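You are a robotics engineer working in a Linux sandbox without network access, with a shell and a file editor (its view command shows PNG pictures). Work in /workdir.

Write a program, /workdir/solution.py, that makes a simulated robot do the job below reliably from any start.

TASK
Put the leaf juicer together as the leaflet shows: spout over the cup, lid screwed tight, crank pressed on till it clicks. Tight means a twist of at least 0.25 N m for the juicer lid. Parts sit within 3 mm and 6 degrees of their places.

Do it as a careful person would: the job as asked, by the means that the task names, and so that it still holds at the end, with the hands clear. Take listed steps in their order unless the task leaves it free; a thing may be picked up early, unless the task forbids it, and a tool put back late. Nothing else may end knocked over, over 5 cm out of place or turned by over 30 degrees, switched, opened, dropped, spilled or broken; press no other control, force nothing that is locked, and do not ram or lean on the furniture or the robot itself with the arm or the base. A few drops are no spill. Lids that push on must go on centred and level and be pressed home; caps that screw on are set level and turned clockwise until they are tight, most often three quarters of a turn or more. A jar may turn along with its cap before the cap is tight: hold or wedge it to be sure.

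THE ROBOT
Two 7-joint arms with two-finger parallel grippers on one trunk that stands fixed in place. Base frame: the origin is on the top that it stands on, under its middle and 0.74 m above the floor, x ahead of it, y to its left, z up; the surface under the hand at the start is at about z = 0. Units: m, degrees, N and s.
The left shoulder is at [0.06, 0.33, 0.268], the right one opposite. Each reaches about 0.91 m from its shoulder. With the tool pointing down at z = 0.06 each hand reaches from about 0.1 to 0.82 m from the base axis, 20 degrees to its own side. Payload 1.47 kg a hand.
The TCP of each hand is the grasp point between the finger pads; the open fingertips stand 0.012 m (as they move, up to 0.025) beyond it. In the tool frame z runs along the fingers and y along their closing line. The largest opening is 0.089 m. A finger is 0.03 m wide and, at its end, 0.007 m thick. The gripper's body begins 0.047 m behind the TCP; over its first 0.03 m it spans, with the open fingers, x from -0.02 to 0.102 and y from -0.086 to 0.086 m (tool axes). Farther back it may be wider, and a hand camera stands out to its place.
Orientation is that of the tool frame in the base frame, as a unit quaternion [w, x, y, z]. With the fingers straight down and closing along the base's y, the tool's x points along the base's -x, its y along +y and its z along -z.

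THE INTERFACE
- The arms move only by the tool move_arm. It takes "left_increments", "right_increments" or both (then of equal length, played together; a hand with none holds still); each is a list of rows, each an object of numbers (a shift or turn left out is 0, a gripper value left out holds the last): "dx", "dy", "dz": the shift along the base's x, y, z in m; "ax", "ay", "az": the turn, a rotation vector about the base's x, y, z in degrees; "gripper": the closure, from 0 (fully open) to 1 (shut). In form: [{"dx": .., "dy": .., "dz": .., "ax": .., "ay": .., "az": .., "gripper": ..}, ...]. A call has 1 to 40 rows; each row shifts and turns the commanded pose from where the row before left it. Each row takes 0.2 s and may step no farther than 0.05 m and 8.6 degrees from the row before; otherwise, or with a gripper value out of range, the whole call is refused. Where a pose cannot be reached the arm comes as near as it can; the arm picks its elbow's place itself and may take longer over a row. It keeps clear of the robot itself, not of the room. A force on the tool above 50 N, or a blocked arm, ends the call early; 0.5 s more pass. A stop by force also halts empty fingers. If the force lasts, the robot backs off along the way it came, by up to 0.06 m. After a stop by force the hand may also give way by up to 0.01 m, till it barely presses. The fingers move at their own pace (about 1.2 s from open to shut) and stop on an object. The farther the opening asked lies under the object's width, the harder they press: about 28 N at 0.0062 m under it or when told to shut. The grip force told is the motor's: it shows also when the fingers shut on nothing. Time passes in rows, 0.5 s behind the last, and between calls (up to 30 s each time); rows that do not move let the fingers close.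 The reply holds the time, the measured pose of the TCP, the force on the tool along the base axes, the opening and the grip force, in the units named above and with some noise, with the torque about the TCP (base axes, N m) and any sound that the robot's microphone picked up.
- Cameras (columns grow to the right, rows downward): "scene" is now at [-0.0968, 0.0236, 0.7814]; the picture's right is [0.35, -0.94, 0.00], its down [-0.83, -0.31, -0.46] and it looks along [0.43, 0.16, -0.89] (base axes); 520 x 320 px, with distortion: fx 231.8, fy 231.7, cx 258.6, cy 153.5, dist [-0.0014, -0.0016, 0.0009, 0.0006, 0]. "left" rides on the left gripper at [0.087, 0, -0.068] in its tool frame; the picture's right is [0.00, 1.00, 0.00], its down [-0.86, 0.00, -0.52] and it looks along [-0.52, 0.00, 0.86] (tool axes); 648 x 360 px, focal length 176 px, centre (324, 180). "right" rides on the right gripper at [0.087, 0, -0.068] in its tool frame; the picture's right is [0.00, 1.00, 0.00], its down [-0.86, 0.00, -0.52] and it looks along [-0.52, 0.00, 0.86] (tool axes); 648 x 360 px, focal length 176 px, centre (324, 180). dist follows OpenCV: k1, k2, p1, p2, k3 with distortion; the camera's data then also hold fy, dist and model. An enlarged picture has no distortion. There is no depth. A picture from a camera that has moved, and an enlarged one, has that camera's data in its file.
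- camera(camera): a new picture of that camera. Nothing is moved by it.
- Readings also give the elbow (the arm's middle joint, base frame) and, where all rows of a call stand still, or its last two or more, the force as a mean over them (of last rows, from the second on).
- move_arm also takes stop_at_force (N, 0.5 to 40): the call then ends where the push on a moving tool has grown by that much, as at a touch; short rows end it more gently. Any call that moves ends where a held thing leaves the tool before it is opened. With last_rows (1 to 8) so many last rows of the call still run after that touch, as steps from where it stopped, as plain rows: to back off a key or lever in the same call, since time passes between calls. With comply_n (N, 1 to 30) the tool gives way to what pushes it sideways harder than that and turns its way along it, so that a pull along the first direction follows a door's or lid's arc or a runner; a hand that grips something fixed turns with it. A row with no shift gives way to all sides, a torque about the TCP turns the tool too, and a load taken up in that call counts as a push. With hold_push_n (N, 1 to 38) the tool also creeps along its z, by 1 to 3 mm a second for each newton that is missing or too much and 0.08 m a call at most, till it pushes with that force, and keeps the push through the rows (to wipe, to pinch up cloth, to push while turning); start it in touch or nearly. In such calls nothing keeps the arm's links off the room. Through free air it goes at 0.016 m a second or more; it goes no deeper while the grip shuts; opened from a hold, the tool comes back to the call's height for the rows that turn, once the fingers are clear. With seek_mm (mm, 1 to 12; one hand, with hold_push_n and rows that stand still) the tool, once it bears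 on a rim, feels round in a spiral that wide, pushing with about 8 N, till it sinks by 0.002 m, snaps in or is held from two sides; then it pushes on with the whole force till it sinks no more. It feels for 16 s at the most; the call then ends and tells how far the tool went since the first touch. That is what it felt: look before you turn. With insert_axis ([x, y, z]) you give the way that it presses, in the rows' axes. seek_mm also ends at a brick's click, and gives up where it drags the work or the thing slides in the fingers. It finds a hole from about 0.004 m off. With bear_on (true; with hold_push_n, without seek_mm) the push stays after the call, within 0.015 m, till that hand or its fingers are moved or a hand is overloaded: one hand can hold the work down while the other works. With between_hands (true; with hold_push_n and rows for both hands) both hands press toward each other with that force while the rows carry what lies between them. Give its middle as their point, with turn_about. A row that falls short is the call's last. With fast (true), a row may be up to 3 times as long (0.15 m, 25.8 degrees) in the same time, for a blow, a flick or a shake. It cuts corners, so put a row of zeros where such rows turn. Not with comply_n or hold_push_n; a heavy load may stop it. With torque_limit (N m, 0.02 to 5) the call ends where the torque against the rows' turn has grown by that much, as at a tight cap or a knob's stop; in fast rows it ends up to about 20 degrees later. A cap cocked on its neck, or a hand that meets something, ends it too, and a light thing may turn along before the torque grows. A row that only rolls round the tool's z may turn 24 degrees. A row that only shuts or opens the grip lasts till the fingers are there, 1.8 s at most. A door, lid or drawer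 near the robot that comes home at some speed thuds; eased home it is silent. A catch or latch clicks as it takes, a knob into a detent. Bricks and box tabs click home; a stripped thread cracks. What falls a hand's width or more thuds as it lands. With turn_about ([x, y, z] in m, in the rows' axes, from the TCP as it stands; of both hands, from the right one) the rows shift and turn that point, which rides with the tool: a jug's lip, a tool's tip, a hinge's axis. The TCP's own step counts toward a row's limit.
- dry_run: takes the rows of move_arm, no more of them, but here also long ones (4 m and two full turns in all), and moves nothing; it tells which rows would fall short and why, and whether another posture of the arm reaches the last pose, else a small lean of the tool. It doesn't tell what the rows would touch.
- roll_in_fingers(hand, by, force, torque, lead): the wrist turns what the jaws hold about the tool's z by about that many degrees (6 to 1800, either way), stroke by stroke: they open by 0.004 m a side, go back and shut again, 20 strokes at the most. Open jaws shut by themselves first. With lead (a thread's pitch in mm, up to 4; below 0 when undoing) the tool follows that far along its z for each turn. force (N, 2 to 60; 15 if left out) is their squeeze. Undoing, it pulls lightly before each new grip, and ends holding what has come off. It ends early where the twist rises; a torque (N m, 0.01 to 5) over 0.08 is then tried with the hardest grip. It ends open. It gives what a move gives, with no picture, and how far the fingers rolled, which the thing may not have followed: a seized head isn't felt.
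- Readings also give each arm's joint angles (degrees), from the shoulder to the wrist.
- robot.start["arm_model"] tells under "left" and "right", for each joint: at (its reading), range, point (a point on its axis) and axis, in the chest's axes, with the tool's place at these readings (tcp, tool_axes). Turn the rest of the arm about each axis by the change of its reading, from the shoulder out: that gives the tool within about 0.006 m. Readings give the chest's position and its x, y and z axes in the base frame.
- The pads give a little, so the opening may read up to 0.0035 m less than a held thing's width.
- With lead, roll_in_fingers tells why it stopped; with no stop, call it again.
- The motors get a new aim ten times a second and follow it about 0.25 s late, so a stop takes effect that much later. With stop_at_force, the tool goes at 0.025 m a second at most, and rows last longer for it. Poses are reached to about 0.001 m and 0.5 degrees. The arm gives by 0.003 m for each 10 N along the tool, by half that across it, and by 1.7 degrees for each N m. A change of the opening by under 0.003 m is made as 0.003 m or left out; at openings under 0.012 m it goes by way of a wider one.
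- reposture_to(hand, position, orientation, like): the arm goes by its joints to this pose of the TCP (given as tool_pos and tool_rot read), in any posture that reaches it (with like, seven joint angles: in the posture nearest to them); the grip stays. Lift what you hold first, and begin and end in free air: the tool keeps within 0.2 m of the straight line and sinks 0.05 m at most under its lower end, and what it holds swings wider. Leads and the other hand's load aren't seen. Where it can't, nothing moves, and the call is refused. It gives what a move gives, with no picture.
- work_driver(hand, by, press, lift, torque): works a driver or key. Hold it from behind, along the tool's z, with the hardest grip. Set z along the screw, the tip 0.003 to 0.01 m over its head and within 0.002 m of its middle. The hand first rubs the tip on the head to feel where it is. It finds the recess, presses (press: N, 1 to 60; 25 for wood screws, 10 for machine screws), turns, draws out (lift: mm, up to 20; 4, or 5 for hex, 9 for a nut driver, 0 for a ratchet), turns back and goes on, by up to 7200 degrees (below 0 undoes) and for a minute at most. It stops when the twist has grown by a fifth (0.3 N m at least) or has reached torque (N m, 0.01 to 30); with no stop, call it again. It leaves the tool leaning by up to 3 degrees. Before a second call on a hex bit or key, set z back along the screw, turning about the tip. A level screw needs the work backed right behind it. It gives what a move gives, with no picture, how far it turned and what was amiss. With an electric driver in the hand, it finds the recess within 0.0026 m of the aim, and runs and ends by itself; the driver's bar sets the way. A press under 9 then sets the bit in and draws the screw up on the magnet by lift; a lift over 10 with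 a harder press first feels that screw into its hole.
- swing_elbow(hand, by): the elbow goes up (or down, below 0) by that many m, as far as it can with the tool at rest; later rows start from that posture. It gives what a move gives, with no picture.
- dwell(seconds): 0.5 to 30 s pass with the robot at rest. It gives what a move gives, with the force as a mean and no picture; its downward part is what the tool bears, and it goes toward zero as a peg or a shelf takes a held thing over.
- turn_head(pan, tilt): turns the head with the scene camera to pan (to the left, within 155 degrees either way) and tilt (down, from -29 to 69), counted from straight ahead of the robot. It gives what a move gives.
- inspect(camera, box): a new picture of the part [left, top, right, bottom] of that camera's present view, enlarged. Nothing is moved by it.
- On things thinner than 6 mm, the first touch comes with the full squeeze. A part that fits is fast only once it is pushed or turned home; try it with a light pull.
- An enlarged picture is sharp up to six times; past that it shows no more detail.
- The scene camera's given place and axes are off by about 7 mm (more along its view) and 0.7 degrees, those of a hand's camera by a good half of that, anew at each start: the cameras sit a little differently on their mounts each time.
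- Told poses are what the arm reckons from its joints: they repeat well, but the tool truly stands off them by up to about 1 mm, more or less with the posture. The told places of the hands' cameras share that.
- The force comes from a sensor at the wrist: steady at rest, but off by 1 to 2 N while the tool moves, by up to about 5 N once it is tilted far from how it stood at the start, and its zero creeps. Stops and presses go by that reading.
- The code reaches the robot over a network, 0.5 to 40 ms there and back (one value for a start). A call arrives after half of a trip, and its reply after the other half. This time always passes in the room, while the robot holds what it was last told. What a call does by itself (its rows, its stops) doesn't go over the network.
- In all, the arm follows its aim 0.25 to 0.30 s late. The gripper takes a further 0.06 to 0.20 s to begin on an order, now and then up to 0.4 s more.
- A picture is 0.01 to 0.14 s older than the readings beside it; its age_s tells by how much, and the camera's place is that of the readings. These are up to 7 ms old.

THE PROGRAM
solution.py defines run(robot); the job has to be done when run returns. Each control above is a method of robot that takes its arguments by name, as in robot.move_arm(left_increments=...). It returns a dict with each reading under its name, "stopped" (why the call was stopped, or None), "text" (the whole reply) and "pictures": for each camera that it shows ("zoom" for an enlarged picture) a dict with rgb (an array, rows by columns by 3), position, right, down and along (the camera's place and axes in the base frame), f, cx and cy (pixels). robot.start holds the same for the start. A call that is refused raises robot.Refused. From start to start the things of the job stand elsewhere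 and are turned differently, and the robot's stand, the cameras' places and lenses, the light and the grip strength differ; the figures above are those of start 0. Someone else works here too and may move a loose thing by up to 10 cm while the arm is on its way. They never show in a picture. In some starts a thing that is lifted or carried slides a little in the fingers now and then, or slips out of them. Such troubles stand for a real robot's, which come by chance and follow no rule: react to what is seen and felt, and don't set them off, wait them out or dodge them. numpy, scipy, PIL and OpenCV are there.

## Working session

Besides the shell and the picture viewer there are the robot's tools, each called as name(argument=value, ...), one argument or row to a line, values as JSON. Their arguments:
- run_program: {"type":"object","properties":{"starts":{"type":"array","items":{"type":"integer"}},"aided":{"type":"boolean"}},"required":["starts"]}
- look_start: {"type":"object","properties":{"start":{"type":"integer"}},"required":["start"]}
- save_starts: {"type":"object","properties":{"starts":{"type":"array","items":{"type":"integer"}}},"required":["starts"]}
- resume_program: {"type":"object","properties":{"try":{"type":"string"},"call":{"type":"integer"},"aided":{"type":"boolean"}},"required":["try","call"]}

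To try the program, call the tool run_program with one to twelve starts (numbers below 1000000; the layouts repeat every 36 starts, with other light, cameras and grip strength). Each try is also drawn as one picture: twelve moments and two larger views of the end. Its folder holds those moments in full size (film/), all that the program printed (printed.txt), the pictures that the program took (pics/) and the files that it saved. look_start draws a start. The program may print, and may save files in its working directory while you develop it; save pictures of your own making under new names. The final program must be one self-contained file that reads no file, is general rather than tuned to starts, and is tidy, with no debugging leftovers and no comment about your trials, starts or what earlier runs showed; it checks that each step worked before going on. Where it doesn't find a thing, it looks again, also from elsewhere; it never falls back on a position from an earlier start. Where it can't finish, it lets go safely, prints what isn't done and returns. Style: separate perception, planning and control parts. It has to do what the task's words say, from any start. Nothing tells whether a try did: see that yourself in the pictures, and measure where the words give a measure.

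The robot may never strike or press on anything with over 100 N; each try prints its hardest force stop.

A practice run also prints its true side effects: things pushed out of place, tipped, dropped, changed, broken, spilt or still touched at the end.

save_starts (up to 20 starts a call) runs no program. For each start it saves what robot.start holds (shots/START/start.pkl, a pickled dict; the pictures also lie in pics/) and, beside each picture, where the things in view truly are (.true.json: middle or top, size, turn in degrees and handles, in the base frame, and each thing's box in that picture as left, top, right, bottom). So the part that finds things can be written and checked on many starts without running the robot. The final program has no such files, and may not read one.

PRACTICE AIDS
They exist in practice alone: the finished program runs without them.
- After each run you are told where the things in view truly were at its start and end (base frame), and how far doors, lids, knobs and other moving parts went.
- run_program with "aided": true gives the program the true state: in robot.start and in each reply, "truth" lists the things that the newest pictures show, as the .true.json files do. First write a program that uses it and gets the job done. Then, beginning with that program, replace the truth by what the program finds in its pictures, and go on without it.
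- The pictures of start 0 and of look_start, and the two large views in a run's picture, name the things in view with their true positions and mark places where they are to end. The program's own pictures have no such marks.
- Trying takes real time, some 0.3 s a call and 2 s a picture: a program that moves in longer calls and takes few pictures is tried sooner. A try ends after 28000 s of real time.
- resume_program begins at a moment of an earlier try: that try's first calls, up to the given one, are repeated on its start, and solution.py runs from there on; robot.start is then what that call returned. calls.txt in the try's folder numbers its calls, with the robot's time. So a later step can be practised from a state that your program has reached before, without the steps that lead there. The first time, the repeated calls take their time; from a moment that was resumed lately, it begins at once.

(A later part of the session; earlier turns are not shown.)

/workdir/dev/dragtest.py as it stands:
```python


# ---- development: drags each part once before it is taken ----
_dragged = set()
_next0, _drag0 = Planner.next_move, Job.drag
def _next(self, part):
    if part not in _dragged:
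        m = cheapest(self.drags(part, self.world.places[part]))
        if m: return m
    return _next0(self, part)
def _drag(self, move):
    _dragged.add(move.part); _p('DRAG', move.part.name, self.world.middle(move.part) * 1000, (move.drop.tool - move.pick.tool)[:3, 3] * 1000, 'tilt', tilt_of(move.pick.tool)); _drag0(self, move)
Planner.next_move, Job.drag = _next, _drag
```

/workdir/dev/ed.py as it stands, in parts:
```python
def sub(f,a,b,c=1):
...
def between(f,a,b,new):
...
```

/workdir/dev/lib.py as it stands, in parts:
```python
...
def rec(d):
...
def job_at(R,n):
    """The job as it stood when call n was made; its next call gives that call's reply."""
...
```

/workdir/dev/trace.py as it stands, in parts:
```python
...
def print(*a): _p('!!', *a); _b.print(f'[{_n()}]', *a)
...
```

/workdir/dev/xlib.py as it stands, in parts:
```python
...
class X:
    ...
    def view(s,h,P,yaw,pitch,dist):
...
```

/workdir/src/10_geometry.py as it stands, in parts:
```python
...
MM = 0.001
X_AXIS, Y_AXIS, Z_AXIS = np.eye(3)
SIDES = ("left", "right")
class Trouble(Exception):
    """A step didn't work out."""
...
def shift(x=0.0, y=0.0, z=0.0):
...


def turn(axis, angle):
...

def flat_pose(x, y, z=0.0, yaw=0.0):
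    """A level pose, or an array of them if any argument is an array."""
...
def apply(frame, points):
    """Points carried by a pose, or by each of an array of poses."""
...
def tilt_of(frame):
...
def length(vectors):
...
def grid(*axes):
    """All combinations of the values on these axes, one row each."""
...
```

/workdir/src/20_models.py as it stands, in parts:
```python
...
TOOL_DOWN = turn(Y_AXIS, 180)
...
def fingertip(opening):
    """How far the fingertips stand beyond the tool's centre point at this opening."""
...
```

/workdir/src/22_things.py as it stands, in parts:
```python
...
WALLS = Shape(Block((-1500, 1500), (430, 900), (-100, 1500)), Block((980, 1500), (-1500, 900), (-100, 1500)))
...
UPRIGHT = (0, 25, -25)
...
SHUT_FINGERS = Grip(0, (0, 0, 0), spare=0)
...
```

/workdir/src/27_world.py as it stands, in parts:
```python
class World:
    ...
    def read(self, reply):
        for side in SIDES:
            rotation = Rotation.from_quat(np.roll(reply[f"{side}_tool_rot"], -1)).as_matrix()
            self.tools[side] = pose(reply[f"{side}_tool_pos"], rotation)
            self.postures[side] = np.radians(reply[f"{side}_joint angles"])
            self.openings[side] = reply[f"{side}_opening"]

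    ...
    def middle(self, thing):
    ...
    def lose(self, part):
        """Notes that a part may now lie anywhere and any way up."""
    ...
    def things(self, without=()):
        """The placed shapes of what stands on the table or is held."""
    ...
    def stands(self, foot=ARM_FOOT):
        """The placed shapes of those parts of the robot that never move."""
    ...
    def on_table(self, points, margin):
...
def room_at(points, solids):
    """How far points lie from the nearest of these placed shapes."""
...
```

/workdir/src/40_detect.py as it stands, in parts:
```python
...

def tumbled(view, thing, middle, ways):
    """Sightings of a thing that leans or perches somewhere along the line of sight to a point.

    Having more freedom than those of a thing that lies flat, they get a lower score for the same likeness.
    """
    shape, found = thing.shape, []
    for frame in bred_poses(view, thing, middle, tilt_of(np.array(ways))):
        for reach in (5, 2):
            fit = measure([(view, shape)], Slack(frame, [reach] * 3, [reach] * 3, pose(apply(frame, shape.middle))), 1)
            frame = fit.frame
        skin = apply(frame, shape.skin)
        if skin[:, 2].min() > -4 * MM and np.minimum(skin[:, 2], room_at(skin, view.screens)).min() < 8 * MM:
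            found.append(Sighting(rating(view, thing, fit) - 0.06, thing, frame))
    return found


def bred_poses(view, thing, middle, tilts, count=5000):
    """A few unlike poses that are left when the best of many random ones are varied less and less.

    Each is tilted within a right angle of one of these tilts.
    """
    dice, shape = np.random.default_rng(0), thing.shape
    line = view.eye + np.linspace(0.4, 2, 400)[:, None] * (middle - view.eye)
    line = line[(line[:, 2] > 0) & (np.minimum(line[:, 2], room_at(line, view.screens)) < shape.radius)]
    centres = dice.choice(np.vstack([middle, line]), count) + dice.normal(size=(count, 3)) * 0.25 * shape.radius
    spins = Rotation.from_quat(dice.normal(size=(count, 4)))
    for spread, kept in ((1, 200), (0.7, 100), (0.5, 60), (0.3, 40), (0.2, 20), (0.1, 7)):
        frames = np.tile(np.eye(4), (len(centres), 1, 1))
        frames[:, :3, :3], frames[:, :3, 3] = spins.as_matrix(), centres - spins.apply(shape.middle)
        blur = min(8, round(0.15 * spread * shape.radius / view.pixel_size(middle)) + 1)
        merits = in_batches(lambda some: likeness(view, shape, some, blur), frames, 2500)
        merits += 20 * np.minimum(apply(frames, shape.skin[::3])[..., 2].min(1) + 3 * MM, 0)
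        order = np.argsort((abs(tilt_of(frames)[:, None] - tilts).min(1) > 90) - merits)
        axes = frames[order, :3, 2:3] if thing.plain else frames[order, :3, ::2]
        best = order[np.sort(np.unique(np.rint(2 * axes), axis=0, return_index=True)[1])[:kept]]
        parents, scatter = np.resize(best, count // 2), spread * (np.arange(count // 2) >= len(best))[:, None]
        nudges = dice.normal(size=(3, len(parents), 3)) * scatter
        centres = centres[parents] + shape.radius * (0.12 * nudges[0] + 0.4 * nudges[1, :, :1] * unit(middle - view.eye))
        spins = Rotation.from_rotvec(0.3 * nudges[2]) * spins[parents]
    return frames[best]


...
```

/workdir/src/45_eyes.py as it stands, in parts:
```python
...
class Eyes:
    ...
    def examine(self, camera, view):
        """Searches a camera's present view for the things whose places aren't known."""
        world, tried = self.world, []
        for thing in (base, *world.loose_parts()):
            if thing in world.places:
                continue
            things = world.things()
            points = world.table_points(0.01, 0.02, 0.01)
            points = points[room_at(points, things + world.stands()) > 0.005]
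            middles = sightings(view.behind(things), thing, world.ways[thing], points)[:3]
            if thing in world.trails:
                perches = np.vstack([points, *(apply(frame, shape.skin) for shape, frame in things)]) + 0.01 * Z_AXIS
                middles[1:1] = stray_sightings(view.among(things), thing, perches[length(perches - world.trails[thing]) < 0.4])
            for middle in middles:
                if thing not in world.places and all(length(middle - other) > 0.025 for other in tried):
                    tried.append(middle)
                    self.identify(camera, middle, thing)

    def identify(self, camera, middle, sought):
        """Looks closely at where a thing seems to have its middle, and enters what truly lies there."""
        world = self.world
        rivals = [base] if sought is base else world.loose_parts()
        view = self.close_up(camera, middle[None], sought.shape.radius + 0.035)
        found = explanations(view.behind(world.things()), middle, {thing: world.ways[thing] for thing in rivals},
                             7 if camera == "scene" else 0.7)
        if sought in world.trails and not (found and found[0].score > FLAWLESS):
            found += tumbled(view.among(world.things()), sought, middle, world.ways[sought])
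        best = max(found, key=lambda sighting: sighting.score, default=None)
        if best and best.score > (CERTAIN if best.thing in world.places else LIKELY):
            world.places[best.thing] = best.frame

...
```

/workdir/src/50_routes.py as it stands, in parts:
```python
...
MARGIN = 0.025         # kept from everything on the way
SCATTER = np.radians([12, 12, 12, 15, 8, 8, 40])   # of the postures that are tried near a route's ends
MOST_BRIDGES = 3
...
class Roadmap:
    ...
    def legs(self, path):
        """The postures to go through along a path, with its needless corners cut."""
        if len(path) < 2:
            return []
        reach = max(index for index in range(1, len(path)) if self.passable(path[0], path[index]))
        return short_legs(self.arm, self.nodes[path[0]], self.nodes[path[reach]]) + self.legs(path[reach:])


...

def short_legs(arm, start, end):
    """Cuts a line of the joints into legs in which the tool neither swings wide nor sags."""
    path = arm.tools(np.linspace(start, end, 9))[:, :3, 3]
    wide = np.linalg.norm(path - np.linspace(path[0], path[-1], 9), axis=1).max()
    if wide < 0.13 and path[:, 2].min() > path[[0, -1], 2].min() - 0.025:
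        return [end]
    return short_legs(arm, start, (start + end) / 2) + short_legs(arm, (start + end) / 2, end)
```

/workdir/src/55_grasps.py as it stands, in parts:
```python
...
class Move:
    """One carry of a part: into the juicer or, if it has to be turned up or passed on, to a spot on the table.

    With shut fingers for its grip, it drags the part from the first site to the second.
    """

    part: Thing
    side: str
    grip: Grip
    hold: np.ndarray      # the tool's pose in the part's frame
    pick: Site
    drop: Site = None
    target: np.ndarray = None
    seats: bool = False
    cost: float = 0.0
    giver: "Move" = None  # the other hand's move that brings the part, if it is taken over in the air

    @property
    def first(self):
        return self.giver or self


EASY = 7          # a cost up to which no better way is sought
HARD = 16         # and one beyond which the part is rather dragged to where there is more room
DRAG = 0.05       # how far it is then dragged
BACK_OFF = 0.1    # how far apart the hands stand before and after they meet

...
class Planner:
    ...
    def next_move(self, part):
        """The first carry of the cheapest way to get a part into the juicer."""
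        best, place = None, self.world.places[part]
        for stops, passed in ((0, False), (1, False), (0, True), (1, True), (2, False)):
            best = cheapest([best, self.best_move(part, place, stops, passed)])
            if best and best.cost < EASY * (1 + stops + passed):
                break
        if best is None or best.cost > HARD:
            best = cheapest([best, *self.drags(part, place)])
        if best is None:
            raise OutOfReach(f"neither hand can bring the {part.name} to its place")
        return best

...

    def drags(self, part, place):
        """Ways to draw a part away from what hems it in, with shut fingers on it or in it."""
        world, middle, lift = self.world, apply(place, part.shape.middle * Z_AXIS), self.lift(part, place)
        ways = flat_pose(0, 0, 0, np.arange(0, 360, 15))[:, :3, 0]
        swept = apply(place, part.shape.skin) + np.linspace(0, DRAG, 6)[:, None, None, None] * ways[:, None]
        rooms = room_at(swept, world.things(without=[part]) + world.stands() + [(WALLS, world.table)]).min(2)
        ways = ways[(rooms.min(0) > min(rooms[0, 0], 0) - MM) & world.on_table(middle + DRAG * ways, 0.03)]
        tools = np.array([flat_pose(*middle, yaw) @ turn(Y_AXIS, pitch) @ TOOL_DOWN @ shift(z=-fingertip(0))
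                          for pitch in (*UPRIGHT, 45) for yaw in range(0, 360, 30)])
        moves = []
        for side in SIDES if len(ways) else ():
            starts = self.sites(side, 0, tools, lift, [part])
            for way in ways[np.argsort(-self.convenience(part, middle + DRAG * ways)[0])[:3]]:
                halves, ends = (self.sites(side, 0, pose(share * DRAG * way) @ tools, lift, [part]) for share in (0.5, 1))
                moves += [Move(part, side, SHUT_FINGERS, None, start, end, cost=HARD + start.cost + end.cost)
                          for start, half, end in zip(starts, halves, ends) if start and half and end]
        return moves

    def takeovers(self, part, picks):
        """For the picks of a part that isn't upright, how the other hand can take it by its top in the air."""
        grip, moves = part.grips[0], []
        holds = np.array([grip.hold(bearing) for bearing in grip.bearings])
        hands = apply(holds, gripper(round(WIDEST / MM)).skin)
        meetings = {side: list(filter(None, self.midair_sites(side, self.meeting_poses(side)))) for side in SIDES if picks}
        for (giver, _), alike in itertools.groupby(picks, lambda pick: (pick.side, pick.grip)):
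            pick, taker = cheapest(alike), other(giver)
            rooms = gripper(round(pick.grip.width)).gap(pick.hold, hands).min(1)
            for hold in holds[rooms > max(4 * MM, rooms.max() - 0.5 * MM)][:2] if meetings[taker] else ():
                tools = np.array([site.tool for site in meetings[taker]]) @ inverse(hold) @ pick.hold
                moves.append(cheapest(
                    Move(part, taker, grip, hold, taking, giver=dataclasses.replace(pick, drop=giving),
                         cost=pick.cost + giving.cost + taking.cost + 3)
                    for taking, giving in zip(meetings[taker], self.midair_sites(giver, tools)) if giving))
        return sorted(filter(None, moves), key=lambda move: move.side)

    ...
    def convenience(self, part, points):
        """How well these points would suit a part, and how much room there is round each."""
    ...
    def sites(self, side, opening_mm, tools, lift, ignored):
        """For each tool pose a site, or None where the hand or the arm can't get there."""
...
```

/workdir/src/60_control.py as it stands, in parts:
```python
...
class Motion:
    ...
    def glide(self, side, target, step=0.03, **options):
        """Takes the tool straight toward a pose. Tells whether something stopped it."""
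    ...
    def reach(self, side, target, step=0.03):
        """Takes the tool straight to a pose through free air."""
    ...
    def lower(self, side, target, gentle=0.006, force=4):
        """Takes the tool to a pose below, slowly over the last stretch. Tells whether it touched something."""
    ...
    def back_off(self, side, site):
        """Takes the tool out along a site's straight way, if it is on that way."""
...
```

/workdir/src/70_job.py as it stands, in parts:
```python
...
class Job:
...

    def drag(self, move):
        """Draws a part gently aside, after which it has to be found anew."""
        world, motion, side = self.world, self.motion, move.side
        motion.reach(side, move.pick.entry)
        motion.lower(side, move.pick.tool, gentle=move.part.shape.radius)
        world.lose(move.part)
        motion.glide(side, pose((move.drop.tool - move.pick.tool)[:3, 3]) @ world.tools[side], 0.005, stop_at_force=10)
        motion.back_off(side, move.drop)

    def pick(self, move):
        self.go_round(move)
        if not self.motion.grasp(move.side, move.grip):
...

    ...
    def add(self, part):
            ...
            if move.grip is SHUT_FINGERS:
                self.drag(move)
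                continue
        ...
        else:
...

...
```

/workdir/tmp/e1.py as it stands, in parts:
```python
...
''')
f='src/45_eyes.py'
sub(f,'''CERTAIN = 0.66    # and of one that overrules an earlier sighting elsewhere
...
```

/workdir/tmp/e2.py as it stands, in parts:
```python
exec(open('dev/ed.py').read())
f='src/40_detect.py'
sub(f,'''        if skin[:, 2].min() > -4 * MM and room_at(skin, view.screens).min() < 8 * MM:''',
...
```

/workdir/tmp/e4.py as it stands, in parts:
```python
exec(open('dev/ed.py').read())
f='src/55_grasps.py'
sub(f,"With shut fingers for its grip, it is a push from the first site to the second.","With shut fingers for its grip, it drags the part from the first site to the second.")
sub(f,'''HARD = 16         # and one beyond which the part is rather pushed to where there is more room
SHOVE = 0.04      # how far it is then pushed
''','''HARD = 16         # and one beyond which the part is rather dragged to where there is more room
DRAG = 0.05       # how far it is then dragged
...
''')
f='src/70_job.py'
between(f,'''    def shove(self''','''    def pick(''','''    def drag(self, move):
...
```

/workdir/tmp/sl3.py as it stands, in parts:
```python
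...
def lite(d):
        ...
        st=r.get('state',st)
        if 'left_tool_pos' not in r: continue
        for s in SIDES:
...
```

run_program(
  starts=[36,38,40,43,45,47],
  aided=true,
)

```text
start 36: the program ran to its end; ended at 1194 s after 789 calls; force stops 0; side effects: juicer auger was dropped, not set down; juicer bowl was dropped, not set down; picture: runs/031_start36/film.png
truly, at the start (base frame, m): juice cup middle [0.521, 0.388, 0.026], turned -133.0 degrees; foam sieve middle [0.701, 0.464, 0.012], turned 28.0 degrees; spouted bowl middle [0.221, 0.184, 0.035], turned 116.0 degrees; strainer basket middle [0.056, 0.203, 0.031], turned -150.0 degrees; seal ring middle [0.44, 0.123, 0.005], turned 13.0 degrees; juicer auger middle [0.332, 0.36, 0.053], turned 9.0 degrees; juicer lid middle [0.425, 0.509, 0.022], turned -156.0 degrees; juicer crank middle [0.563, 0.178, 0.011], turned -4.0 degrees; juicer leaflet middle [0.221, 0.594, 0.133], turned 34.0 degrees
truly, at the end (base frame, m): juice cup middle [0.426, 0.267, 0.038], turned -105.0 degrees; foam sieve middle [0.427, 0.267, 0.062], turned 11.0 degrees; spouted bowl middle [0.392, 0.233, 0.113], turned 45.0 degrees; juicer auger middle [0.381, 0.222, 0.152], turned 126.0 degrees; juicer lid middle [0.381, 0.221, 0.157], turned -40.0 degrees; juicer crank middle [0.404, 0.246, 0.211], turned 46.0 degrees
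[141] DROP bowl [307.8 207.6 166.9] yaw 79 tilt 0.3
[141] Trouble: the bowl slipped out of the fingers.
[192] DROP bowl [369.9 101.8 163.9] yaw 2 tilt 1.0
[192] Trouble: the bowl slipped out of the fingers.
[301] DROP basket [379.7 220.7 186.2] yaw -30 tilt 0.4
[301] Trouble: the basket slipped out of the fingers.
[325] Trouble: the basket slipped out of the fingers.
[418] DROP auger [419.3 176.3 220. ] yaw -35 tilt 9.4
[418] Trouble: the auger slipped out of the fingers.
[441] DROP auger [733.7 448.3 218.9] yaw -112 tilt 86.2
[441] Trouble: the auger slipped out of the fingers.
[498] DROP lid [390.8 236.8 246.6] yaw 169 tilt 0.4
[498] Trouble: the lid slipped out of the fingers.
[525] DROP lid [406.8 177.5 277. ] yaw 11 tilt 9.3
[525] Trouble: the lid slipped out of the fingers.
[669] DROP crank [372.7  81.  217.6] yaw -21 tilt 3.6
[669] Trouble: the crank slipped out of the fingers.
[718] DROP crank [559.4 135.6 183.6] yaw 167 tilt 0.6
[718] Trouble: the crank slipped out of the fingers.
[788] The juicer is put together.
[789] cpu 149.2

start 38: the program ran to its end; ended at 901 s after 464 calls; force stops 0; side effects: juicer bowl is still touched; picture: runs/031_start38/film.png
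truly, at the start (base frame, m): juice cup middle [0.27, -0.4, 0.026], turned 47.0 degrees; foam sieve middle [0.495, -0.309, 0.012], turned 113.0 degrees; spouted bowl middle [0.234, -0.106, 0.035], turned 149.0 degrees; strainer basket middle [0.089, -0.2, 0.031], turned 90.0 degrees; seal ring middle [0.274, -0.016, 0.005], turned 148.0 degrees; juicer auger middle [0.407, -0.138, 0.053], turned -139.0 degrees; juicer lid middle [0.464, -0.498, 0.022], turned 40.0 degrees; juicer crank middle [0.577, -0.552, 0.011], turned 105.0 degrees; juicer leaflet middle [0.594, -0.036, 0.133], turned -55.0 degrees
truly, at the end (base frame, m): juice cup middle [0.339, -0.285, 0.038], turned 26.0 degrees; foam sieve middle [0.339, -0.285, 0.062], turned 112.0 degrees; spouted bowl middle [0.109, -0.251, 0.021], turned -146.0 degrees; strainer basket middle [0.031, -0.191, 0.022], turned 76.0 degrees; seal ring middle [0.274, -0.016, 0.005], turned 148.0 degrees; juicer auger middle [0.407, -0.138, 0.053], turned -139.0 degrees; juicer lid middle [0.464, -0.498, 0.022], turned 40.0 degrees; juicer crank middle [0.577, -0.552, 0.011], turned 105.0 degrees
[56] DROP cup [ 318.3 -347.1  155.5] yaw 17 tilt 0.2
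[56] Trouble: the cup slipped out of the fingers.
[159] DROP bowl [ 284.9 -194.3  163. ] yaw 23 tilt 0.2
[159] Trouble: the bowl slipped out of the fingers.
[184] DROP bowl [ 271.6 -201.3  165.6] yaw -17 tilt 0.3
[184] Trouble: the bowl slipped out of the fingers.
[280] Trouble: the bowl doesn't come within easy reach.
[371] Trouble: the bowl doesn't come within easy reach.
[462] Trouble: the bowl doesn't come within easy reach.
[462] Giving up: the bowl doesn't come within easy reach. Not done: put in the bowl, put in the basket, put in the seal ring, put in the auger, put in the lid, screw tight the lid, put in the crank, press home the crank.
[464] cpu 231.3

start 40: the program ran to its end; ended at 790 s after 473 calls; force stops 0; side effects: juicer sieve on the floor; picture: runs/031_start40/film.png
truly, at the start (base frame, m): juice cup middle [0.641, -0.305, 0.026], turned -85.0 degrees; foam sieve middle [0.435, -0.543, 0.012], turned -51.0 degrees; spouted bowl middle [0.386, -0.112, 0.035], turned -61.0 degrees; strainer basket middle [0.263, 0.009, 0.031], turned 113.0 degrees; seal ring middle [0.017, 0.145, 0.005], turned 0.0 degrees; juicer auger middle [0.092, 0.021, 0.053], turned -64.0 degrees; juicer lid middle [0.496, -0.152, 0.022], turned 63.0 degrees; juicer crank middle [0.445, -0.368, 0.011], turned 44.0 degrees; juicer leaflet middle [0.59, 0.022, 0.133], turned -48.0 degrees
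truly, at the end (base frame, m): juice cup middle [0.339, -0.284, 0.038], turned -75.0 degrees; foam sieve middle [0.247, -1.724, -0.728], turned -134.0 degrees; spouted bowl middle [0.387, -0.111, 0.035], turned -59.0 degrees; strainer basket middle [0.263, 0.009, 0.031], turned 113.0 degrees; seal ring middle [0.017, 0.145, 0.005], turned 0.0 degrees; juicer auger middle [0.092, 0.021, 0.053], turned -64.0 degrees; juicer lid middle [0.496, -0.152, 0.022], turned 63.0 degrees; juicer crank middle [0.445, -0.368, 0.011], turned 44.0 degrees; juicer leaflet middle [0.59, 0.022, 0.133], turned -48.0 degrees
[52] Trouble: the cup isn't under the hand.
[84] DROP cup [ 386.8 -284.6  168.7] yaw 74 tilt 0.5
[84] Trouble: the cup slipped out of the fingers.
[125]    [refused] reposture_to it found no way there; nothing moved
[126] Trouble: the cup slipped out of the fingers.
[153] DROP cup [ 571.7 -463.9  194.5] yaw -152 tilt 84.0
[153] Trouble: the cup slipped out of the fingers.
[218] DROP sieve [ 398.2 -352.4  174.7] yaw 32 tilt 0.2
[218] Trouble: the sieve slipped out of the fingers.
[242] DROP sieve [ 281.  -259.7  249.7] yaw -36 tilt 114.9
[242] Trouble: the sieve slipped out of the fingers.
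[283] Trouble: the sieve wasn't found.
[319] Trouble: the sieve wasn't found.
[356] Trouble: the sieve wasn't found.
[395] Trouble: the sieve wasn't found.
[433] Trouble: the sieve wasn't found.
[473] Trouble: the sieve wasn't found.
[473] Giving up: the sieve wasn't found. Not done: put in the sieve, put in the bowl, put in the basket, put in the seal ring, put in the auger, put in the lid, screw tight the lid, put in the crank, press home the crank.
[473] cpu 337.5

start 43: the program ran to its end; ended at 161 s after 117 calls; force stops 0; side effects: juicer cup on the floor; picture: runs/031_start43/film.png
truly, at the start (base frame, m): juice cup middle [0.334, -0.466, 0.026], turned 103.0 degrees; foam sieve middle [0.47, -0.239, 0.012], turned 48.0 degrees; spouted bowl middle [0.15, -0.197, 0.035], turned -68.0 degrees; strainer basket middle [0.242, -0.033, 0.031], turned -53.0 degrees; seal ring middle [0.135, 0.126, 0.005], turned -60.0 degrees; juicer auger middle [0.348, -0.1, 0.053], turned -80.0 degrees; juicer lid middle [0.685, -0.558, 0.022], turned -150.0 degrees; juicer crank middle [0.547, -0.467, 0.011], turned 92.0 degrees; juicer leaflet middle [0.616, -0.039, 0.133], turned -28.0 degrees
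truly, at the end (base frame, m): juice cup middle [-0.639, -1.147, -0.714], turned 38.0 degrees; foam sieve middle [0.47, -0.239, 0.012], turned 48.0 degrees; spouted bowl middle [0.15, -0.197, 0.035], turned -68.0 degrees; strainer basket middle [0.242, -0.033, 0.031], turned -53.0 degrees; seal ring middle [0.135, 0.126, 0.005], turned -60.0 degrees; juicer auger middle [0.348, -0.1, 0.053], turned -80.0 degrees; juicer lid middle [0.685, -0.558, 0.022], turned -150.0 degrees; juicer crank middle [0.547, -0.467, 0.011], turned 92.0 degrees
[56] DROP cup [ 342.5 -429.1  152. ] yaw 26 tilt 0.3
[56] Trouble: the cup slipped out of the fingers.
[63] Trouble: neither hand can bring the cup to its place.
[81] Trouble: neither hand can bring the cup to its place.
[113] Trouble: neither hand can bring the cup to its place.
[117] Trouble: neither hand can bring the cup to its place.
[117] Giving up: neither hand can bring the cup to its place. Not done: put in the cup, put in the sieve, put in the bowl, put in the basket, put in the seal ring, put in the auger, put in the lid, screw tight the lid, put in the crank, press home the crank.
[117] cpu 66.2

start 45: the program ran to its end; ended at 1085 s after 726 calls; force stops 0; side effects: juicer seal on the floor; picture: runs/031_start45/film.png
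truly, at the start (base frame, m): juice cup middle [0.71, -0.446, 0.026], turned -78.0 degrees; foam sieve middle [0.528, -0.509, 0.012], turned 172.0 degrees; spouted bowl middle [0.437, -0.199, 0.035], turned 157.0 degrees; strainer basket middle [0.228, 0.027, 0.031], turned -25.0 degrees; seal ring middle [0.041, -0.128, 0.005], turned 27.0 degrees; juicer auger middle [0.155, -0.052, 0.053], turned -155.0 degrees; juicer lid middle [0.541, -0.336, 0.022], turned -70.0 degrees; juicer crank middle [0.401, -0.433, 0.011], turned 174.0 degrees; juicer leaflet middle [0.561, -0.034, 0.133], turned -49.0 degrees
truly, at the end (base frame, m): juice cup middle [0.339, -0.286, 0.038], turned -90.0 degrees; foam sieve middle [0.339, -0.285, 0.062], turned -157.0 degrees; spouted bowl middle [0.304, -0.25, 0.113], turned -45.0 degrees; strainer basket middle [0.293, -0.239, 0.127], turned -39.0 degrees; juicer auger middle [0.155, -0.053, 0.053], turned -154.0 degrees; juicer lid middle [0.541, -0.336, 0.022], turned -70.0 degrees; juicer crank middle [0.401, -0.433, 0.011], turned 174.0 degrees; juicer leaflet middle [0.561, -0.034, 0.133], turned -49.0 degrees
[78] DROP cup [ 640.6 -383.4  199.7] yaw -8 tilt 0.2
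[78] Trouble: the cup slipped out of the fingers.
[123] Trouble: the cup isn't under the hand.
[177] Trouble: the cup doesn't sit in the fingers as it should.
[209] DROP cup [ 473.4 -178.8  329. ] yaw 42 tilt 105.7
[209] Trouble: the cup slipped out of the fingers.
[318] DROP bowl [ 291.6 -238.7  162.9] yaw -45 tilt 0.9
[318] Trouble: the bowl slipped out of the fingers.
[344] DROP bowl [ 259.9 -171.7  238.3] yaw 69 tilt 146.6
[344] Trouble: the bowl slipped out of the fingers.
[413] DROP basket [ 282.4 -164.5  201. ] yaw -0 tilt 0.4
[413] Trouble: the basket slipped out of the fingers.
[436] DROP basket [ 289.9 -213.9  191.2] yaw -0 tilt 0.4
[436] Trouble: the basket slipped out of the fingers.
[509] DROP seal ring [129.7 -92.5 185. ] yaw 33 tilt 7.1
[509] Trouble: the seal ring slipped out of the fingers.
[533] DROP seal ring [ 291.8 -238.5  211.7] yaw 15 tilt 1.2
[533] Trouble: the seal ring slipped out of the fingers.
[569] Trouble: the seal ring wasn't found.
[600] Trouble: the seal ring wasn't found.
[628] Trouble: the seal ring wasn't found.
[661] Trouble: the seal ring wasn't found.
[695] Trouble: the seal ring wasn't found.
[726] Trouble: the seal ring wasn't found.
[726] Giving up: the seal ring wasn't found. Not done: put in the seal ring, put in the auger, put in the lid, screw tight the lid, put in the crank, press home the crank.
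[726] cpu 222.2

start 47: the program ran to its end; ended at 715 s after 485 calls; force stops 0; side effects: none; picture: runs/031_start47/film.png
truly, at the start (base frame, m): juice cup middle [0.282, -0.518, 0.026], turned -109.0 degrees; foam sieve middle [0.515, -0.28, 0.012], turned -84.0 degrees; spouted bowl middle [0.26, -0.067, 0.035], turned 105.0 degrees; strainer basket middle [0.174, -0.011, 0.031], turned -171.0 degrees; seal ring middle [0.25, -0.203, 0.005], turned -146.0 degrees; juicer auger middle [0.366, -0.115, 0.053], turned -104.0 degrees; juicer lid middle [0.548, -0.591, 0.022], turned 21.0 degrees; juicer crank middle [0.165, -0.413, 0.011], turned 164.0 degrees; juicer leaflet middle [0.658, -0.141, 0.133], turned -45.0 degrees
truly, at the end (base frame, m): juice cup middle [0.339, -0.355, 0.038], turned -45.0 degrees; foam sieve middle [0.339, -0.356, 0.062], turned -96.0 degrees; spouted bowl middle [0.304, -0.32, 0.113], turned -45.0 degrees; juicer auger middle [0.293, -0.31, 0.152], turned -111.0 degrees; juicer lid middle [0.292, -0.309, 0.157], turned 50.0 degrees; juicer crank middle [0.316, -0.333, 0.211], turned -45.0 degrees; juicer leaflet middle [0.659, -0.143, 0.133], turned -45.0 degrees
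[217] Trouble: the auger slipped out of the fingers.
[244] DROP auger [426.8 -50.9 220.3] yaw -143 tilt 90.0
[244] Trouble: the auger slipped out of the fingers.
[393] DROP crank [ 311.4 -418.9  284.9] yaw 169 tilt 91.2
[393] Trouble: the crank slipped out of the fingers.
[411] Trouble: the crank slipped out of the fingers.
[437] DROP crank [ 398.7 -195.5  227. ] yaw 10 tilt 19.2
[437] Trouble: the crank slipped out of the fingers.
[484] The juicer is put together.
[485] cpu 76.0
```

```bash
cd /workdir; cat > tmp/spd.py <<'E'
exec(open('/workdir/tmp/sl3.py').read().split('nr=0')[0])
out=[]
for d in ['runs/030_start14','runs/031_start47']:
    R=lite(d); prev=None
    for i,(c,k,r) in enumerate(R):
        if not isinstance(r,dict) or 'left_tool_pos' not in r: continue
        if c=='reposture_to' and R[i-1][0]=='reposture_to' or (c=='reposture_to' and length(np.subtract(r[k['hand']+'_tool_pos'],prev[k['hand']+'_tool_pos']))<0.08):
            s=k['hand']; out.append((abs(np.subtract(r[s+'_joint angles'],prev[s+'_joint angles'])).max(),length(np.subtract(r[s+'_tool_pos'],prev[s+'_tool_pos'])),r['clock']-prev['clock'],R[i-1][0]=='reposture_to'))
        prev=r
for o in sorted(out): print('%.0f deg %.3f m %.2f s %s'%o)
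E
python3 tmp/spd.py | awk 'NR%2==1'; dev/t 031_start43 50 120 200
```

```text
0 deg 0.003 m 3.00 s False
1 deg 0.003 m 1.50 s False
8 deg 0.050 m 2.10 s False
14 deg 0.182 m 1.20 s True
22 deg 0.112 m 1.20 s True
38 deg 0.068 m 1.50 s True
39 deg 0.291 m 2.40 s True
44 deg 0.082 m 1.60 s True
48 deg 0.348 m 1.70 s True
57 deg 0.328 m 2.70 s True
61 deg 0.409 m 2.80 s True
84 deg 0.325 m 2.40 s True
87 deg 0.355 m 2.50 s True
107 deg 0.194 m 2.90 s True
137 deg 0.263 m 3.40 s True
158 deg 0.113 m 3.90 s True
205 deg 0.164 m 4.80 s True
[53]   load cup agr 0.56 v1.0 d [-0.4  0.1  0.1] [ 0.  -0.4 -0. ] [ 332.9 -465.4  151.3] yaw -0 tilt 0.4
[54]    reply move_arm {} ["right joints allow a turn about the tool's z of: [120.0, -360.0]", 'heard: thud']
[56]    reply dwell {'seconds': 2} ['heard: thud']
[56] !! DROP cup [ 342.5 -429.1  152. ] yaw 26 tilt 0.3
[56] !! Trouble: the cup slipped out of the fingers.
[57]   go right 1 [-30. -34.   0. 126.   0.  88. 135.] off 1
[60]   go right 1 [-10. -34.   0. 126.   0.  88. 135.] off 2
[63]   tumbled (0.59 [1066.3 -476.1   22.5] yaw -125 tilt 88.9) (0.51 [1040.4 -526.4   24.7] yaw -6 tilt 84.6)
[63] identify right cup [1042.7 -510.1] -> ('cup', '[1068.3 -476.6   26. ] yaw -6 tilt 90.0') (cup 90 0.58) (cup 90 0.57) (cup 90 0.56) (cup 180 0.49) 
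[63] !! Trouble: neither hand can bring the cup to its place.
[64]   go right 1 [-10.  23.   0.  64.   0.  92.  65.] off 0
[67]   tumbled (0.53 [ 121.3 -307.8  239.7] yaw 74 tilt 131.0) (0.48 [  56.3 -271.3  176.7] yaw -26 tilt 41.2)
[67] identify right cup [-317.8  -75. ] -> ('bowl', '[-299.6 -110.8    0. ] yaw 111 tilt 0.0') (bow 0 0.43) (bow 0 0.43) (bow 0 0.42) (bow 0 0.00) NO
[68]   go left 1 [  70.  -34.    0.  126.    0.   88. -135.] off 0
[71]   tumbled (0.48 [ 168.8 -298.8  235. ] yaw 53 tilt 105.5) (0.46 [ 155.4 -283.   236.9] yaw -65 tilt 136.8)
[71] identify left cup [ 189.5 -587.8] -> ('cup', '[ 176.1 -573.5   26. ] yaw 45 tilt 90.0') (cup 90 0.42) (cup 90 0.42) (cup 90 0.41) (cup 90 0.40) NO
[72]   go right 1 [-30.  23.   0.  64.   0.  92.  65.] off 1
[75]   go left 1 [ 70. -52.   0. 135.   0.  97.   0.] off 2
[78]   go left 1 [ 70.  -7.   0. 103.   0.  84. 135.] off 4
[81]   tumbled (0.60 [ 919.6 -616.3   65.6] yaw 93 tilt 155.2) (0.40 [ 891.5 -604.    18.8] yaw -165 tilt 24.9)
[81] identify left cup [ 913.1 -609.8] -> ('bowl', '[ 901.  -650.9    0. ] yaw 45 tilt 0.0') (bow 0 0.00) (bow 0 0.00) 
[81] !! Trouble: neither hand can bring the cup to its place.
[82]   go right 1 [-30.  23.   0.  64.   0.  92.  65.] off 1
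[85]   go left 1 [ 70. -34.   0. 126.   0.  88.  65.] off 3
[88]   go right 1 [ 10.  23.   0.  64.   0.  92. 135.] off 0
[91]   tumbled (0.47 [164.  584.9  25.4] yaw 118 tilt 89.7) (0.47 [124.9 545.9  31. ] yaw 116 tilt 90.2)
[91] identify right cup [138.9 557.3] -> ('cup', '[165.9 581.5  26. ] yaw -62 tilt 90.0') (cup 90 0.54) (cup 90 0.49) (cup 0 0.45) (cup 180 0.45) NO
[92]   tumbled (0.36 [1100.2 -441.7   34. ] yaw 71 tilt 96.1)
[92] identify right cup [1112.6 -413.4] -> ('cup', '[1133.9 -425.4   26. ] yaw -18 tilt 90.0') (cup 90 0.52) (cup 90 0.47) (cup 90 0.42) NO
[93]   go left 1 [ 70. -34.   0. 126.   0.  88.   0.] off 2
[96]   go right 1 [-10.  -7.   0. 103.   0.  84. -65.] off 1
[99]   go left 1 [ 50. -52.   0. 135.   0.  97. 135.] off 4
[102]   tumbled (0.38 [ 263.3 -616.2   18.1] yaw 56 tilt 35.9) (0.36 [ 271.5 -665.5   29.2] yaw 53 tilt 83.2)
[102] identify left cup [ 231.7 -637.7] -> ('cup', '[ 275.2 -673.9   26. ] yaw -134 tilt 90.0') (cup 90 0.41) (cup 90 0.40) (cup 90 0.39) (cup 90 0.39) NO
[103]   tumbled (0.35 [ 937.  -559.7   16.4] yaw -143 tilt 20.6)
[103] identify left cup [ 963.  -560.7] -> ('bowl', '[ 964.4 -597.2    0. ] yaw 50 tilt 0.0') (bow 0 0.21) NO
[104]   tumbled (0.33 [1095.  -407.    14.4] yaw 12 tilt 20.5) (0.33 [1093.4 -412.2   16.1] yaw 12 tilt 20.5)
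[104] identify left cup [1098.4 -427.4] -> None  NO
[105]   tumbled (0.54 [ 264.7 -663.7   58.8] yaw -65 tilt 144.0) (0.39 [ 267.5 -651.7   34.1] yaw 142 tilt 95.2)
[105] identify left cup [ 271.6 -673.6] -> ('cup', '[ 296.6 -697.8   26. ] yaw -136 tilt 90.0') (cup 90 0.43) (cup 90 0.43) (cup 90 0.43) (cup 90 0.43) NO
[106]   go right 1 [-30. -34.   0. 126.   0.  88. -65.] off 1
[109]   tumbled (0.35 [ 464.3 -863.4   29.1] yaw -136 tilt 92.2) (0.34 [ 462.7 -866.3   23.4] yaw -131 tilt 82.6)
[109] identify right cup [ 451.5 -851.7] -> ('cup', '[ 464.4 -865.8   26. ] yaw -135 tilt 90.0') (cup 90 0.40) (cup 90 0.40) (bow 0 0.31) (bow 0 0.23) NO
[110]   go right 1 [ 10.  -7.   0. 103.   0.  84. -65.] off 1
[113] identify right cup [1137.2 -411.2] -> ('cup', '[1157.7 -395.    26. ] yaw -24 tilt 90.0') (cup 90 0.65) (cup 90 0.54) (cup 90 0.48) (cup 180 0.47) 
[113] !! Trouble: neither hand can bring the cup to its place.
[114]   go right 1 [-10.  23.   0.  64.   0.  92.  65.] off 4
[117]   tumbled (0.66 [  64.7 -284.7  210.8] yaw -49 tilt 131.0) (0.49 [  57.2 -237.1  164. ] yaw 131 tilt 49.0)
[117] identify right cup [-324.8  -67.9] -> ('cup', '[-356.4  -39.4   26. ] yaw 44 tilt 90.0') (cup 90 0.48) (bow 0 0.48) (bas 0 0.47) (bow 0 0.44) 
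[117] !! Trouble: neither hand can bring the cup to its place.
[117] !! Giving up: neither hand can bring the cup to its place. Not done: put in the cup, put in the sieve, put in the bowl, put in the basket, put in the seal ring, put in the auger, put in the lid,
[117] !! cpu 66.2
```

```bash
cd /workdir; dev/t 031_start38 184 282 200 | grep -v "  go "
```

```text
[184] !! DROP bowl [ 271.6 -201.3  165.6] yaw -17 tilt 0.3
[184] !! Trouble: the bowl slipped out of the fingers.
[189] identify left bowl [ 108.8 -253.8] -> ('bowl', '[ 104.5 -215.3   26.5] yaw -147 tilt 90.0') (bow 90 0.81) (bow 0 0.48) (bow 90 0.48) (bow 180 0.46) 
[189] plan bowl left pitch 0 0 DRAG cost 18.8 (2.4 0.4) 1.8s
[197]   tumbled (0.66 [ 104.9 -211.5   26.8] yaw -146 tilt 88.4) (0.66 [ 105.  -211.5   26.8] yaw -146 tilt 88.4)
[197] identify left bowl [ 110.6 -253. ] -> ('bowl', '[ 104.7 -212.4   26.5] yaw -147 tilt 90.0') (bow 90 0.74) (bow 90 0.61) (bas 90 0.55) (bas 90 0.55) 
[198]   tumbled (0.69 [  62.2 -196.6   22.1] yaw -104 tilt 90.3) (0.68 [  62.2 -196.5   22.1] yaw -104 tilt 90.3)
[198] identify left basket [  32.4 -189.9] -> ('basket', '[  62.1 -196.6   21.8] yaw -104 tilt 90.0') (bas 90 0.75) (bas 90 0.54) 
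[198] plan bowl left pitch 0 0 DRAG cost 17.5 (1.1 0.4) 1.8s
[202]   touched 28.8 above target 
[210]   tumbled (0.68 [ 105.3 -214.    26.6] yaw -147 tilt 90.5) (0.67 [ 105.3 -214.2   26.2] yaw -147 tilt 90.5)
[210] identify left bowl [ 111.1 -251.5] -> ('bowl', '[ 105.3 -214.1   26.5] yaw -146 tilt 90.0') (bow 90 0.68) (bas 90 0.54) (bas 90 0.54) (bow 90 0.50) 
[210] plan bowl left pitch 0 0 DRAG cost 17.6 (1.2 0.4) 1.9s
[215]   tumbled (0.72 [ 104.  -212.6   26.4] yaw -147 tilt 90.5) (0.55 [ 103.8 -212.1   26.5] yaw -146 tilt 88.1)
[215] identify left bowl [ 112.  -251.6] -> ('bowl', '[ 104.1 -212.5   26.5] yaw -147 tilt 90.0') (bow 90 0.75) (bas 90 0.55) (bas 90 0.53) (bow 90 0.53) 
[218]   touched 28.9 above target 
[225]   tumbled (0.68 [ 105.2 -213.8   25.8] yaw -147 tilt 90.5) (0.68 [ 105.2 -213.8   25.8] yaw -147 tilt 90.5)
[225] identify left bowl [ 111.1 -251.5] -> ('bowl', '[ 105.3 -213.5   26.5] yaw -147 tilt 90.0') (bow 90 0.70) (bas 90 0.55) (bas 90 0.54) (bow 90 0.52) 
[225] plan bowl left pitch 0 0 DRAG cost 17.5 (1.1 0.4) 2.1s
[230]   tumbled (0.70 [ 103.9 -212.8   26.4] yaw -147 tilt 90.6) (0.62 [ 103.8 -210.9   29.6] yaw -146 tilt 90.0)
[230] identify left bowl [ 111.9 -251. ] -> ('bowl', '[ 103.9 -212.7   26.5] yaw -146 tilt 90.0') (bow 90 0.74) (bas 90 0.57) (bas 90 0.56) (bow 90 0.51) 
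[233]   touched 28.6 above target 
[240]   tumbled (0.66 [ 104.7 -213.6   26.1] yaw -147 tilt 90.7) (0.66 [ 104.7 -213.7   26. ] yaw -147 tilt 90.7)
[240] identify left bowl [ 111.5 -251.1] -> ('bowl', '[ 104.8 -213.4   26.5] yaw -146 tilt 90.0') (bow 90 0.70) (bas 90 0.56) (bas 90 0.54) (bow 90 0.49) 
[240] plan bowl left pitch 0 0 DRAG cost 17.5 (1.1 0.4) 2.0s
[245]   tumbled (0.72 [ 103.8 -212.7   26.4] yaw -147 tilt 90.5) (0.62 [ 103.3 -212.4   26.8] yaw -144 tilt 88.4)
[245] identify left bowl [ 111.5 -250.9] -> ('bowl', '[ 103.9 -212.6   26.5] yaw -146 tilt 90.0') (bow 90 0.75) (bas 90 0.60) (bas 90 0.56) (bow 90 0.52) 
[248]   touched 28.6 above target 
[255]   tumbled (0.67 [ 104.5 -213.9   26.2] yaw -147 tilt 90.6) (0.66 [ 104.5 -214.    26. ] yaw -147 tilt 90.6)
[255] identify left bowl [ 109.2 -251.9] -> ('bowl', '[ 104.6 -213.8   26.5] yaw -147 tilt 90.0') (bow 90 0.69) (bas 90 0.56) (bas 90 0.53) (bow 90 0.51) 
[255] plan bowl left pitch 0 0 DRAG cost 17.6 (1.2 0.4) 1.9s
[260]   tumbled (0.63 [ 104.1 -211.9   26.5] yaw -145 tilt 88.4) (0.54 [ 102.1 -214.6   20. ] yaw -161 tilt 83.2)
[260] identify left bowl [ 111.2 -251.3] -> ('bowl', '[ 104.2 -212.6   26.5] yaw -146 tilt 90.0') (bow 90 0.75) (bas 90 0.56) (bas 90 0.53) (bow 90 0.51) 
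[263]   touched 28.9 above target 
[270]   tumbled (0.68 [ 104.3 -213.5   26.9] yaw -147 tilt 90.3) (0.68 [ 104.3 -213.5   27. ] yaw -147 tilt 90.3)
[270] identify left bowl [ 108.8 -251.5] -> ('bowl', '[ 104.3 -213.7   26.5] yaw -147 tilt 90.0') (bow 90 0.71) (bas 90 0.53) (bow 90 0.53) 
[270] plan bowl left pitch 0 0 DRAG cost 17.6 (1.2 0.4) 1.9s
[275] identify left bowl [ 111.  -251.3] -> ('bowl', '[ 103.9 -212.6   26.5] yaw -146 tilt 90.0') (bow 90 0.78) (bow 90 0.60) (bas 90 0.56) (bas 90 0.55) 
[278]   touched 29.5 above target 
[280] !! Trouble: the bowl doesn't come within easy reach.
```

```bash
cd /workdir; cat > tmp/e5.py <<'E'
exec(open('dev/ed.py').read())
f='src/50_routes.py'
sub(f,"SCATTER = np","CARRY_LEG = 0.07       # a part is carried in legs no longer than this, so that it isn't flung if it slips\nSCATTER = np")
sub(f,'''        return short_legs(self.arm, self.nodes[path[0]], self.nodes[path[reach]]) + self.legs(path[reach:])''',
'''        longest = CARRY_LEG if self.side in self.airspace.world.loads else np.inf
        return short_legs(self.arm, self.nodes[path[0]], self.nodes[path[reach]], longest) + self.legs(path[reach:])''')
between(f,"def short_legs(",None,'''def short_legs(arm, start, end, longest):
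    """Cuts a line of the joints into legs in which the tool neither swings wide nor sags."""
    path, halfway = arm.tools(np.linspace(start, end, 9))[:, :3, 3], (start + end) / 2
    wide = length(path - np.linspace(path[0], path[-1], 9)).max()
    if wide < 0.13 and path[:, 2].min() > path[[0, -1], 2].min() - 0.025 and length(path - path[0]).max() < longest:
        return [end]
    return short_legs(arm, start, halfway, longest) + short_legs(arm, halfway, end, longest)
''')
f='src/55_grasps.py'
sub(f,"With shut fingers for its grip, it drags the part from the first site to the second.","With shut fingers for its grip, it is a push from the first site to the second.")
sub(f,'''HARD = 16         # and one beyond which the part is rather dragged to where there is more room
DRAG = 0.05       # how far it is then dragged
''','''HARD = 16         # and one beyond which the part is rather pushed to where there is more room
PUSH = 0.045      # how far it is then pushed
''')
sub(f,"*self.drags(part, place)","*self.pushes(part, place)")
between(f,'''    def drags(''','''    def takeovers(''','''    def pushes(self, part, place):
        """Ways to slide a part away from what hems it in, with shut fingers behind it or inside it."""
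        world, skin, lift = self.world, apply(place, part.shape.skin), self.lift(part, place)
        headings = np.arange(0, 360, 15)
        ways = flat_pose(0, 0, 0, headings)[:, :3, 0]
        ends = world.middle(part) + PUSH * ways
        rooms = room_at(skin + np.linspace(0, PUSH, 6)[:, None, None, None] * ways[:, None],
                        world.things(without=[part]) + world.stands() + [(WALLS, world.table)]).min(2)
        free = (rooms.min(0) > min(rooms[0, 0], 0) - MM) & world.on_table(ends, 0.03)
        merits, rolling = self.convenience(part, ends)[0], abs(np.cross(ways, place[:3, 2])[:, 2])
        costs, moves = HARD + 20 * (merits.max() - merits) + 5 * rolling, []
        chosen, pitches, yaws = grid(np.flatnonzero(free), (*UPRIGHT, 45), range(0, 360, 90)).T
        slants = flat_pose(0, 0, 0, headings[chosen] + yaws) @ np.reshape([turn(Y_AXIS, pitch) for pitch in pitches], (-1, 4, 4))
        for height in np.maximum([world.middle(part)[2] - 0.012, skin[:, 2].max() - 0.01], 3 * MM) if free.any() else ():
            upper = skin[skin[:, 2] > height] * (1, 1, 0)
            centre = (upper.min(0) + upper.max(0)) / 2
            hollow = length(upper - centre).min() > 0.018
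            backs = (0 if hollow else ((centre - upper) @ ways.T).max(0) + 0.02) * ways.T
            tools = flat_pose(*(centre - backs.T)[chosen, :2].T, height) @ slants @ TOOL_DOWN @ shift(z=-fingertip(0))
            for side in SIDES:
                starts = self.sites(side, 0, tools, lift, [part] * hollow)
                halves, stops = (self.sites(side, 0, flat_pose(*(far * ways[chosen]).T) @ tools, lift, [part])
                                 for far in (PUSH / 2, PUSH + 0.01))
                moves += [Move(part, side, SHUT_FINGERS, None, start, stop, cost=cost + start.cost + stop.cost)
                          for start, half, stop, cost in zip(starts, halves, stops, costs[chosen]) if start and half and stop]
        return moves

''')
f='src/70_job.py'
between(f,'''    def drag(self''','''    def pick(''','''    def push(self, move):
        """Slides a part gently aside, after which it has to be found anew."""
        motion, side = self.motion, move.side
        motion.reach(side, move.pick.entry)
        if motion.lower(side, move.pick.tool, gentle=0.012):
            raise Trouble(f"the fingers didn't get behind the {move.part.name}")
        self.world.lose(move.part)
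        self.planner.spoilt.append((side, move.pick.tool))
        motion.glide(side, move.drop.tool, 0.004, stop_at_force=6)
        motion.back_off(side, move.drop)

''')
sub(f,"self.drag(move)","self.push(move)")
f='src/40_detect.py'
sub(f,"def tumbled(view, thing, middle, ways):","def tumbled(view, thing, middle, ways, supports):")
sub(f,"bred_poses(view, thing, middle, tilt_of(np.array(ways)))","bred_poses(view, thing, middle, tilt_of(np.array(ways)), supports)")
sub(f,"room_at(skin, view.screens)","room_at(skin, supports)")
sub(f,"def bred_poses(view, thing, middle, tilts, count=5000):","def bred_poses(view, thing, middle, tilts, supports, count=5000):")
sub(f,"room_at(line, view.screens)","room_at(line, supports)")
sub('src/45_eyes.py',"sought, middle, world.ways[sought])","sought, middle, world.ways[sought], world.things(without=[leaflet]))")
sub('src/45_eyes.py',"for shape, frame in things)]) + 0.01","for shape, frame in world.things(without=[leaflet]))]) + 0.01")
for a,b in (('.drags(','.pushes('),('Job.drag','Job.push')): sub('dev/dragtest.py',a,b,0)
E
python3 tmp/e5.py; timeout 550 python3 tmp/dropplan.py "[1,63,125,269,278]"; cat > tmp/p38.py <<'E'
exec(open('/workdir/dev/lib.py').read())
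R=rec('031_start38'); j=job_at(R,216); j.world.places[bowl]=R[218][2]['state']['places']['bowl']; t0=time.time()
m=j.planner.next_move(bowl); print(m.side,m.grip,m.cost,m.pick.tool[:3,3],m.drop.tool[:3,3],time.time()-t0)
HARD=100
try: m=j.planner.next_move(bowl); print(m.side,m.grip,m.cost)
except Trouble as e: print(e)
E
python3 tmp/p38.py
```

```text
Traceback (most recent call last):
  File "/workdir/tmp/dropplan.py", line 32, in <module>
    m=P.next_move(part); f=m.first; r=f'DRAG {m.side} {(m.drop.tool-m.pick.tool)[:2,3]} {m.cost:.1f}' if m.grip is SHUT_FINGERS else f'{"pass " if m.giver else ""}{f.side} p{f.grip.pitch} r{f.grip.roll} {"seat" if m.seats else "stage %d"%tilt_of(m.target)} {m.cost:.1f}'
  File "/workdir/src/55_grasps.py", line 74, in next_move
    best = cheapest([best, *self.pushes(part, place)])
                            ~~~~~~~~~~~^^^^^^^^^^^^^
  File "/workdir/src/55_grasps.py", line 146, in pushes
    starts = self.sites(side, 0, tools, lift, [part] * hollow)
                                              ~~~~~~~^~~~~~~~
TypeError: can't multiply sequence by non-int of type 'numpy.bool'
Traceback (most recent call last):
  File "/workdir/tmp/p38.py", line 3, in <module>
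    m=j.planner.next_move(bowl); print(m.side,m.grip,m.cost,m.pick.tool[:3,3],m.drop.tool[:3,3],time.time()-t0)
  File "/workdir/src/55_grasps.py", line 74, in next_move
    best = cheapest([best, *self.pushes(part, place)])
                            ~~~~~~~~~~~^^^^^^^^^^^^^
  File "/workdir/src/55_grasps.py", line 146, in pushes
    starts = self.sites(side, 0, tools, lift, [part] * hollow)
                                              ~~~~~~~^~~~~~~~
TypeError: can't multiply sequence by non-int of type 'numpy.bool'
```

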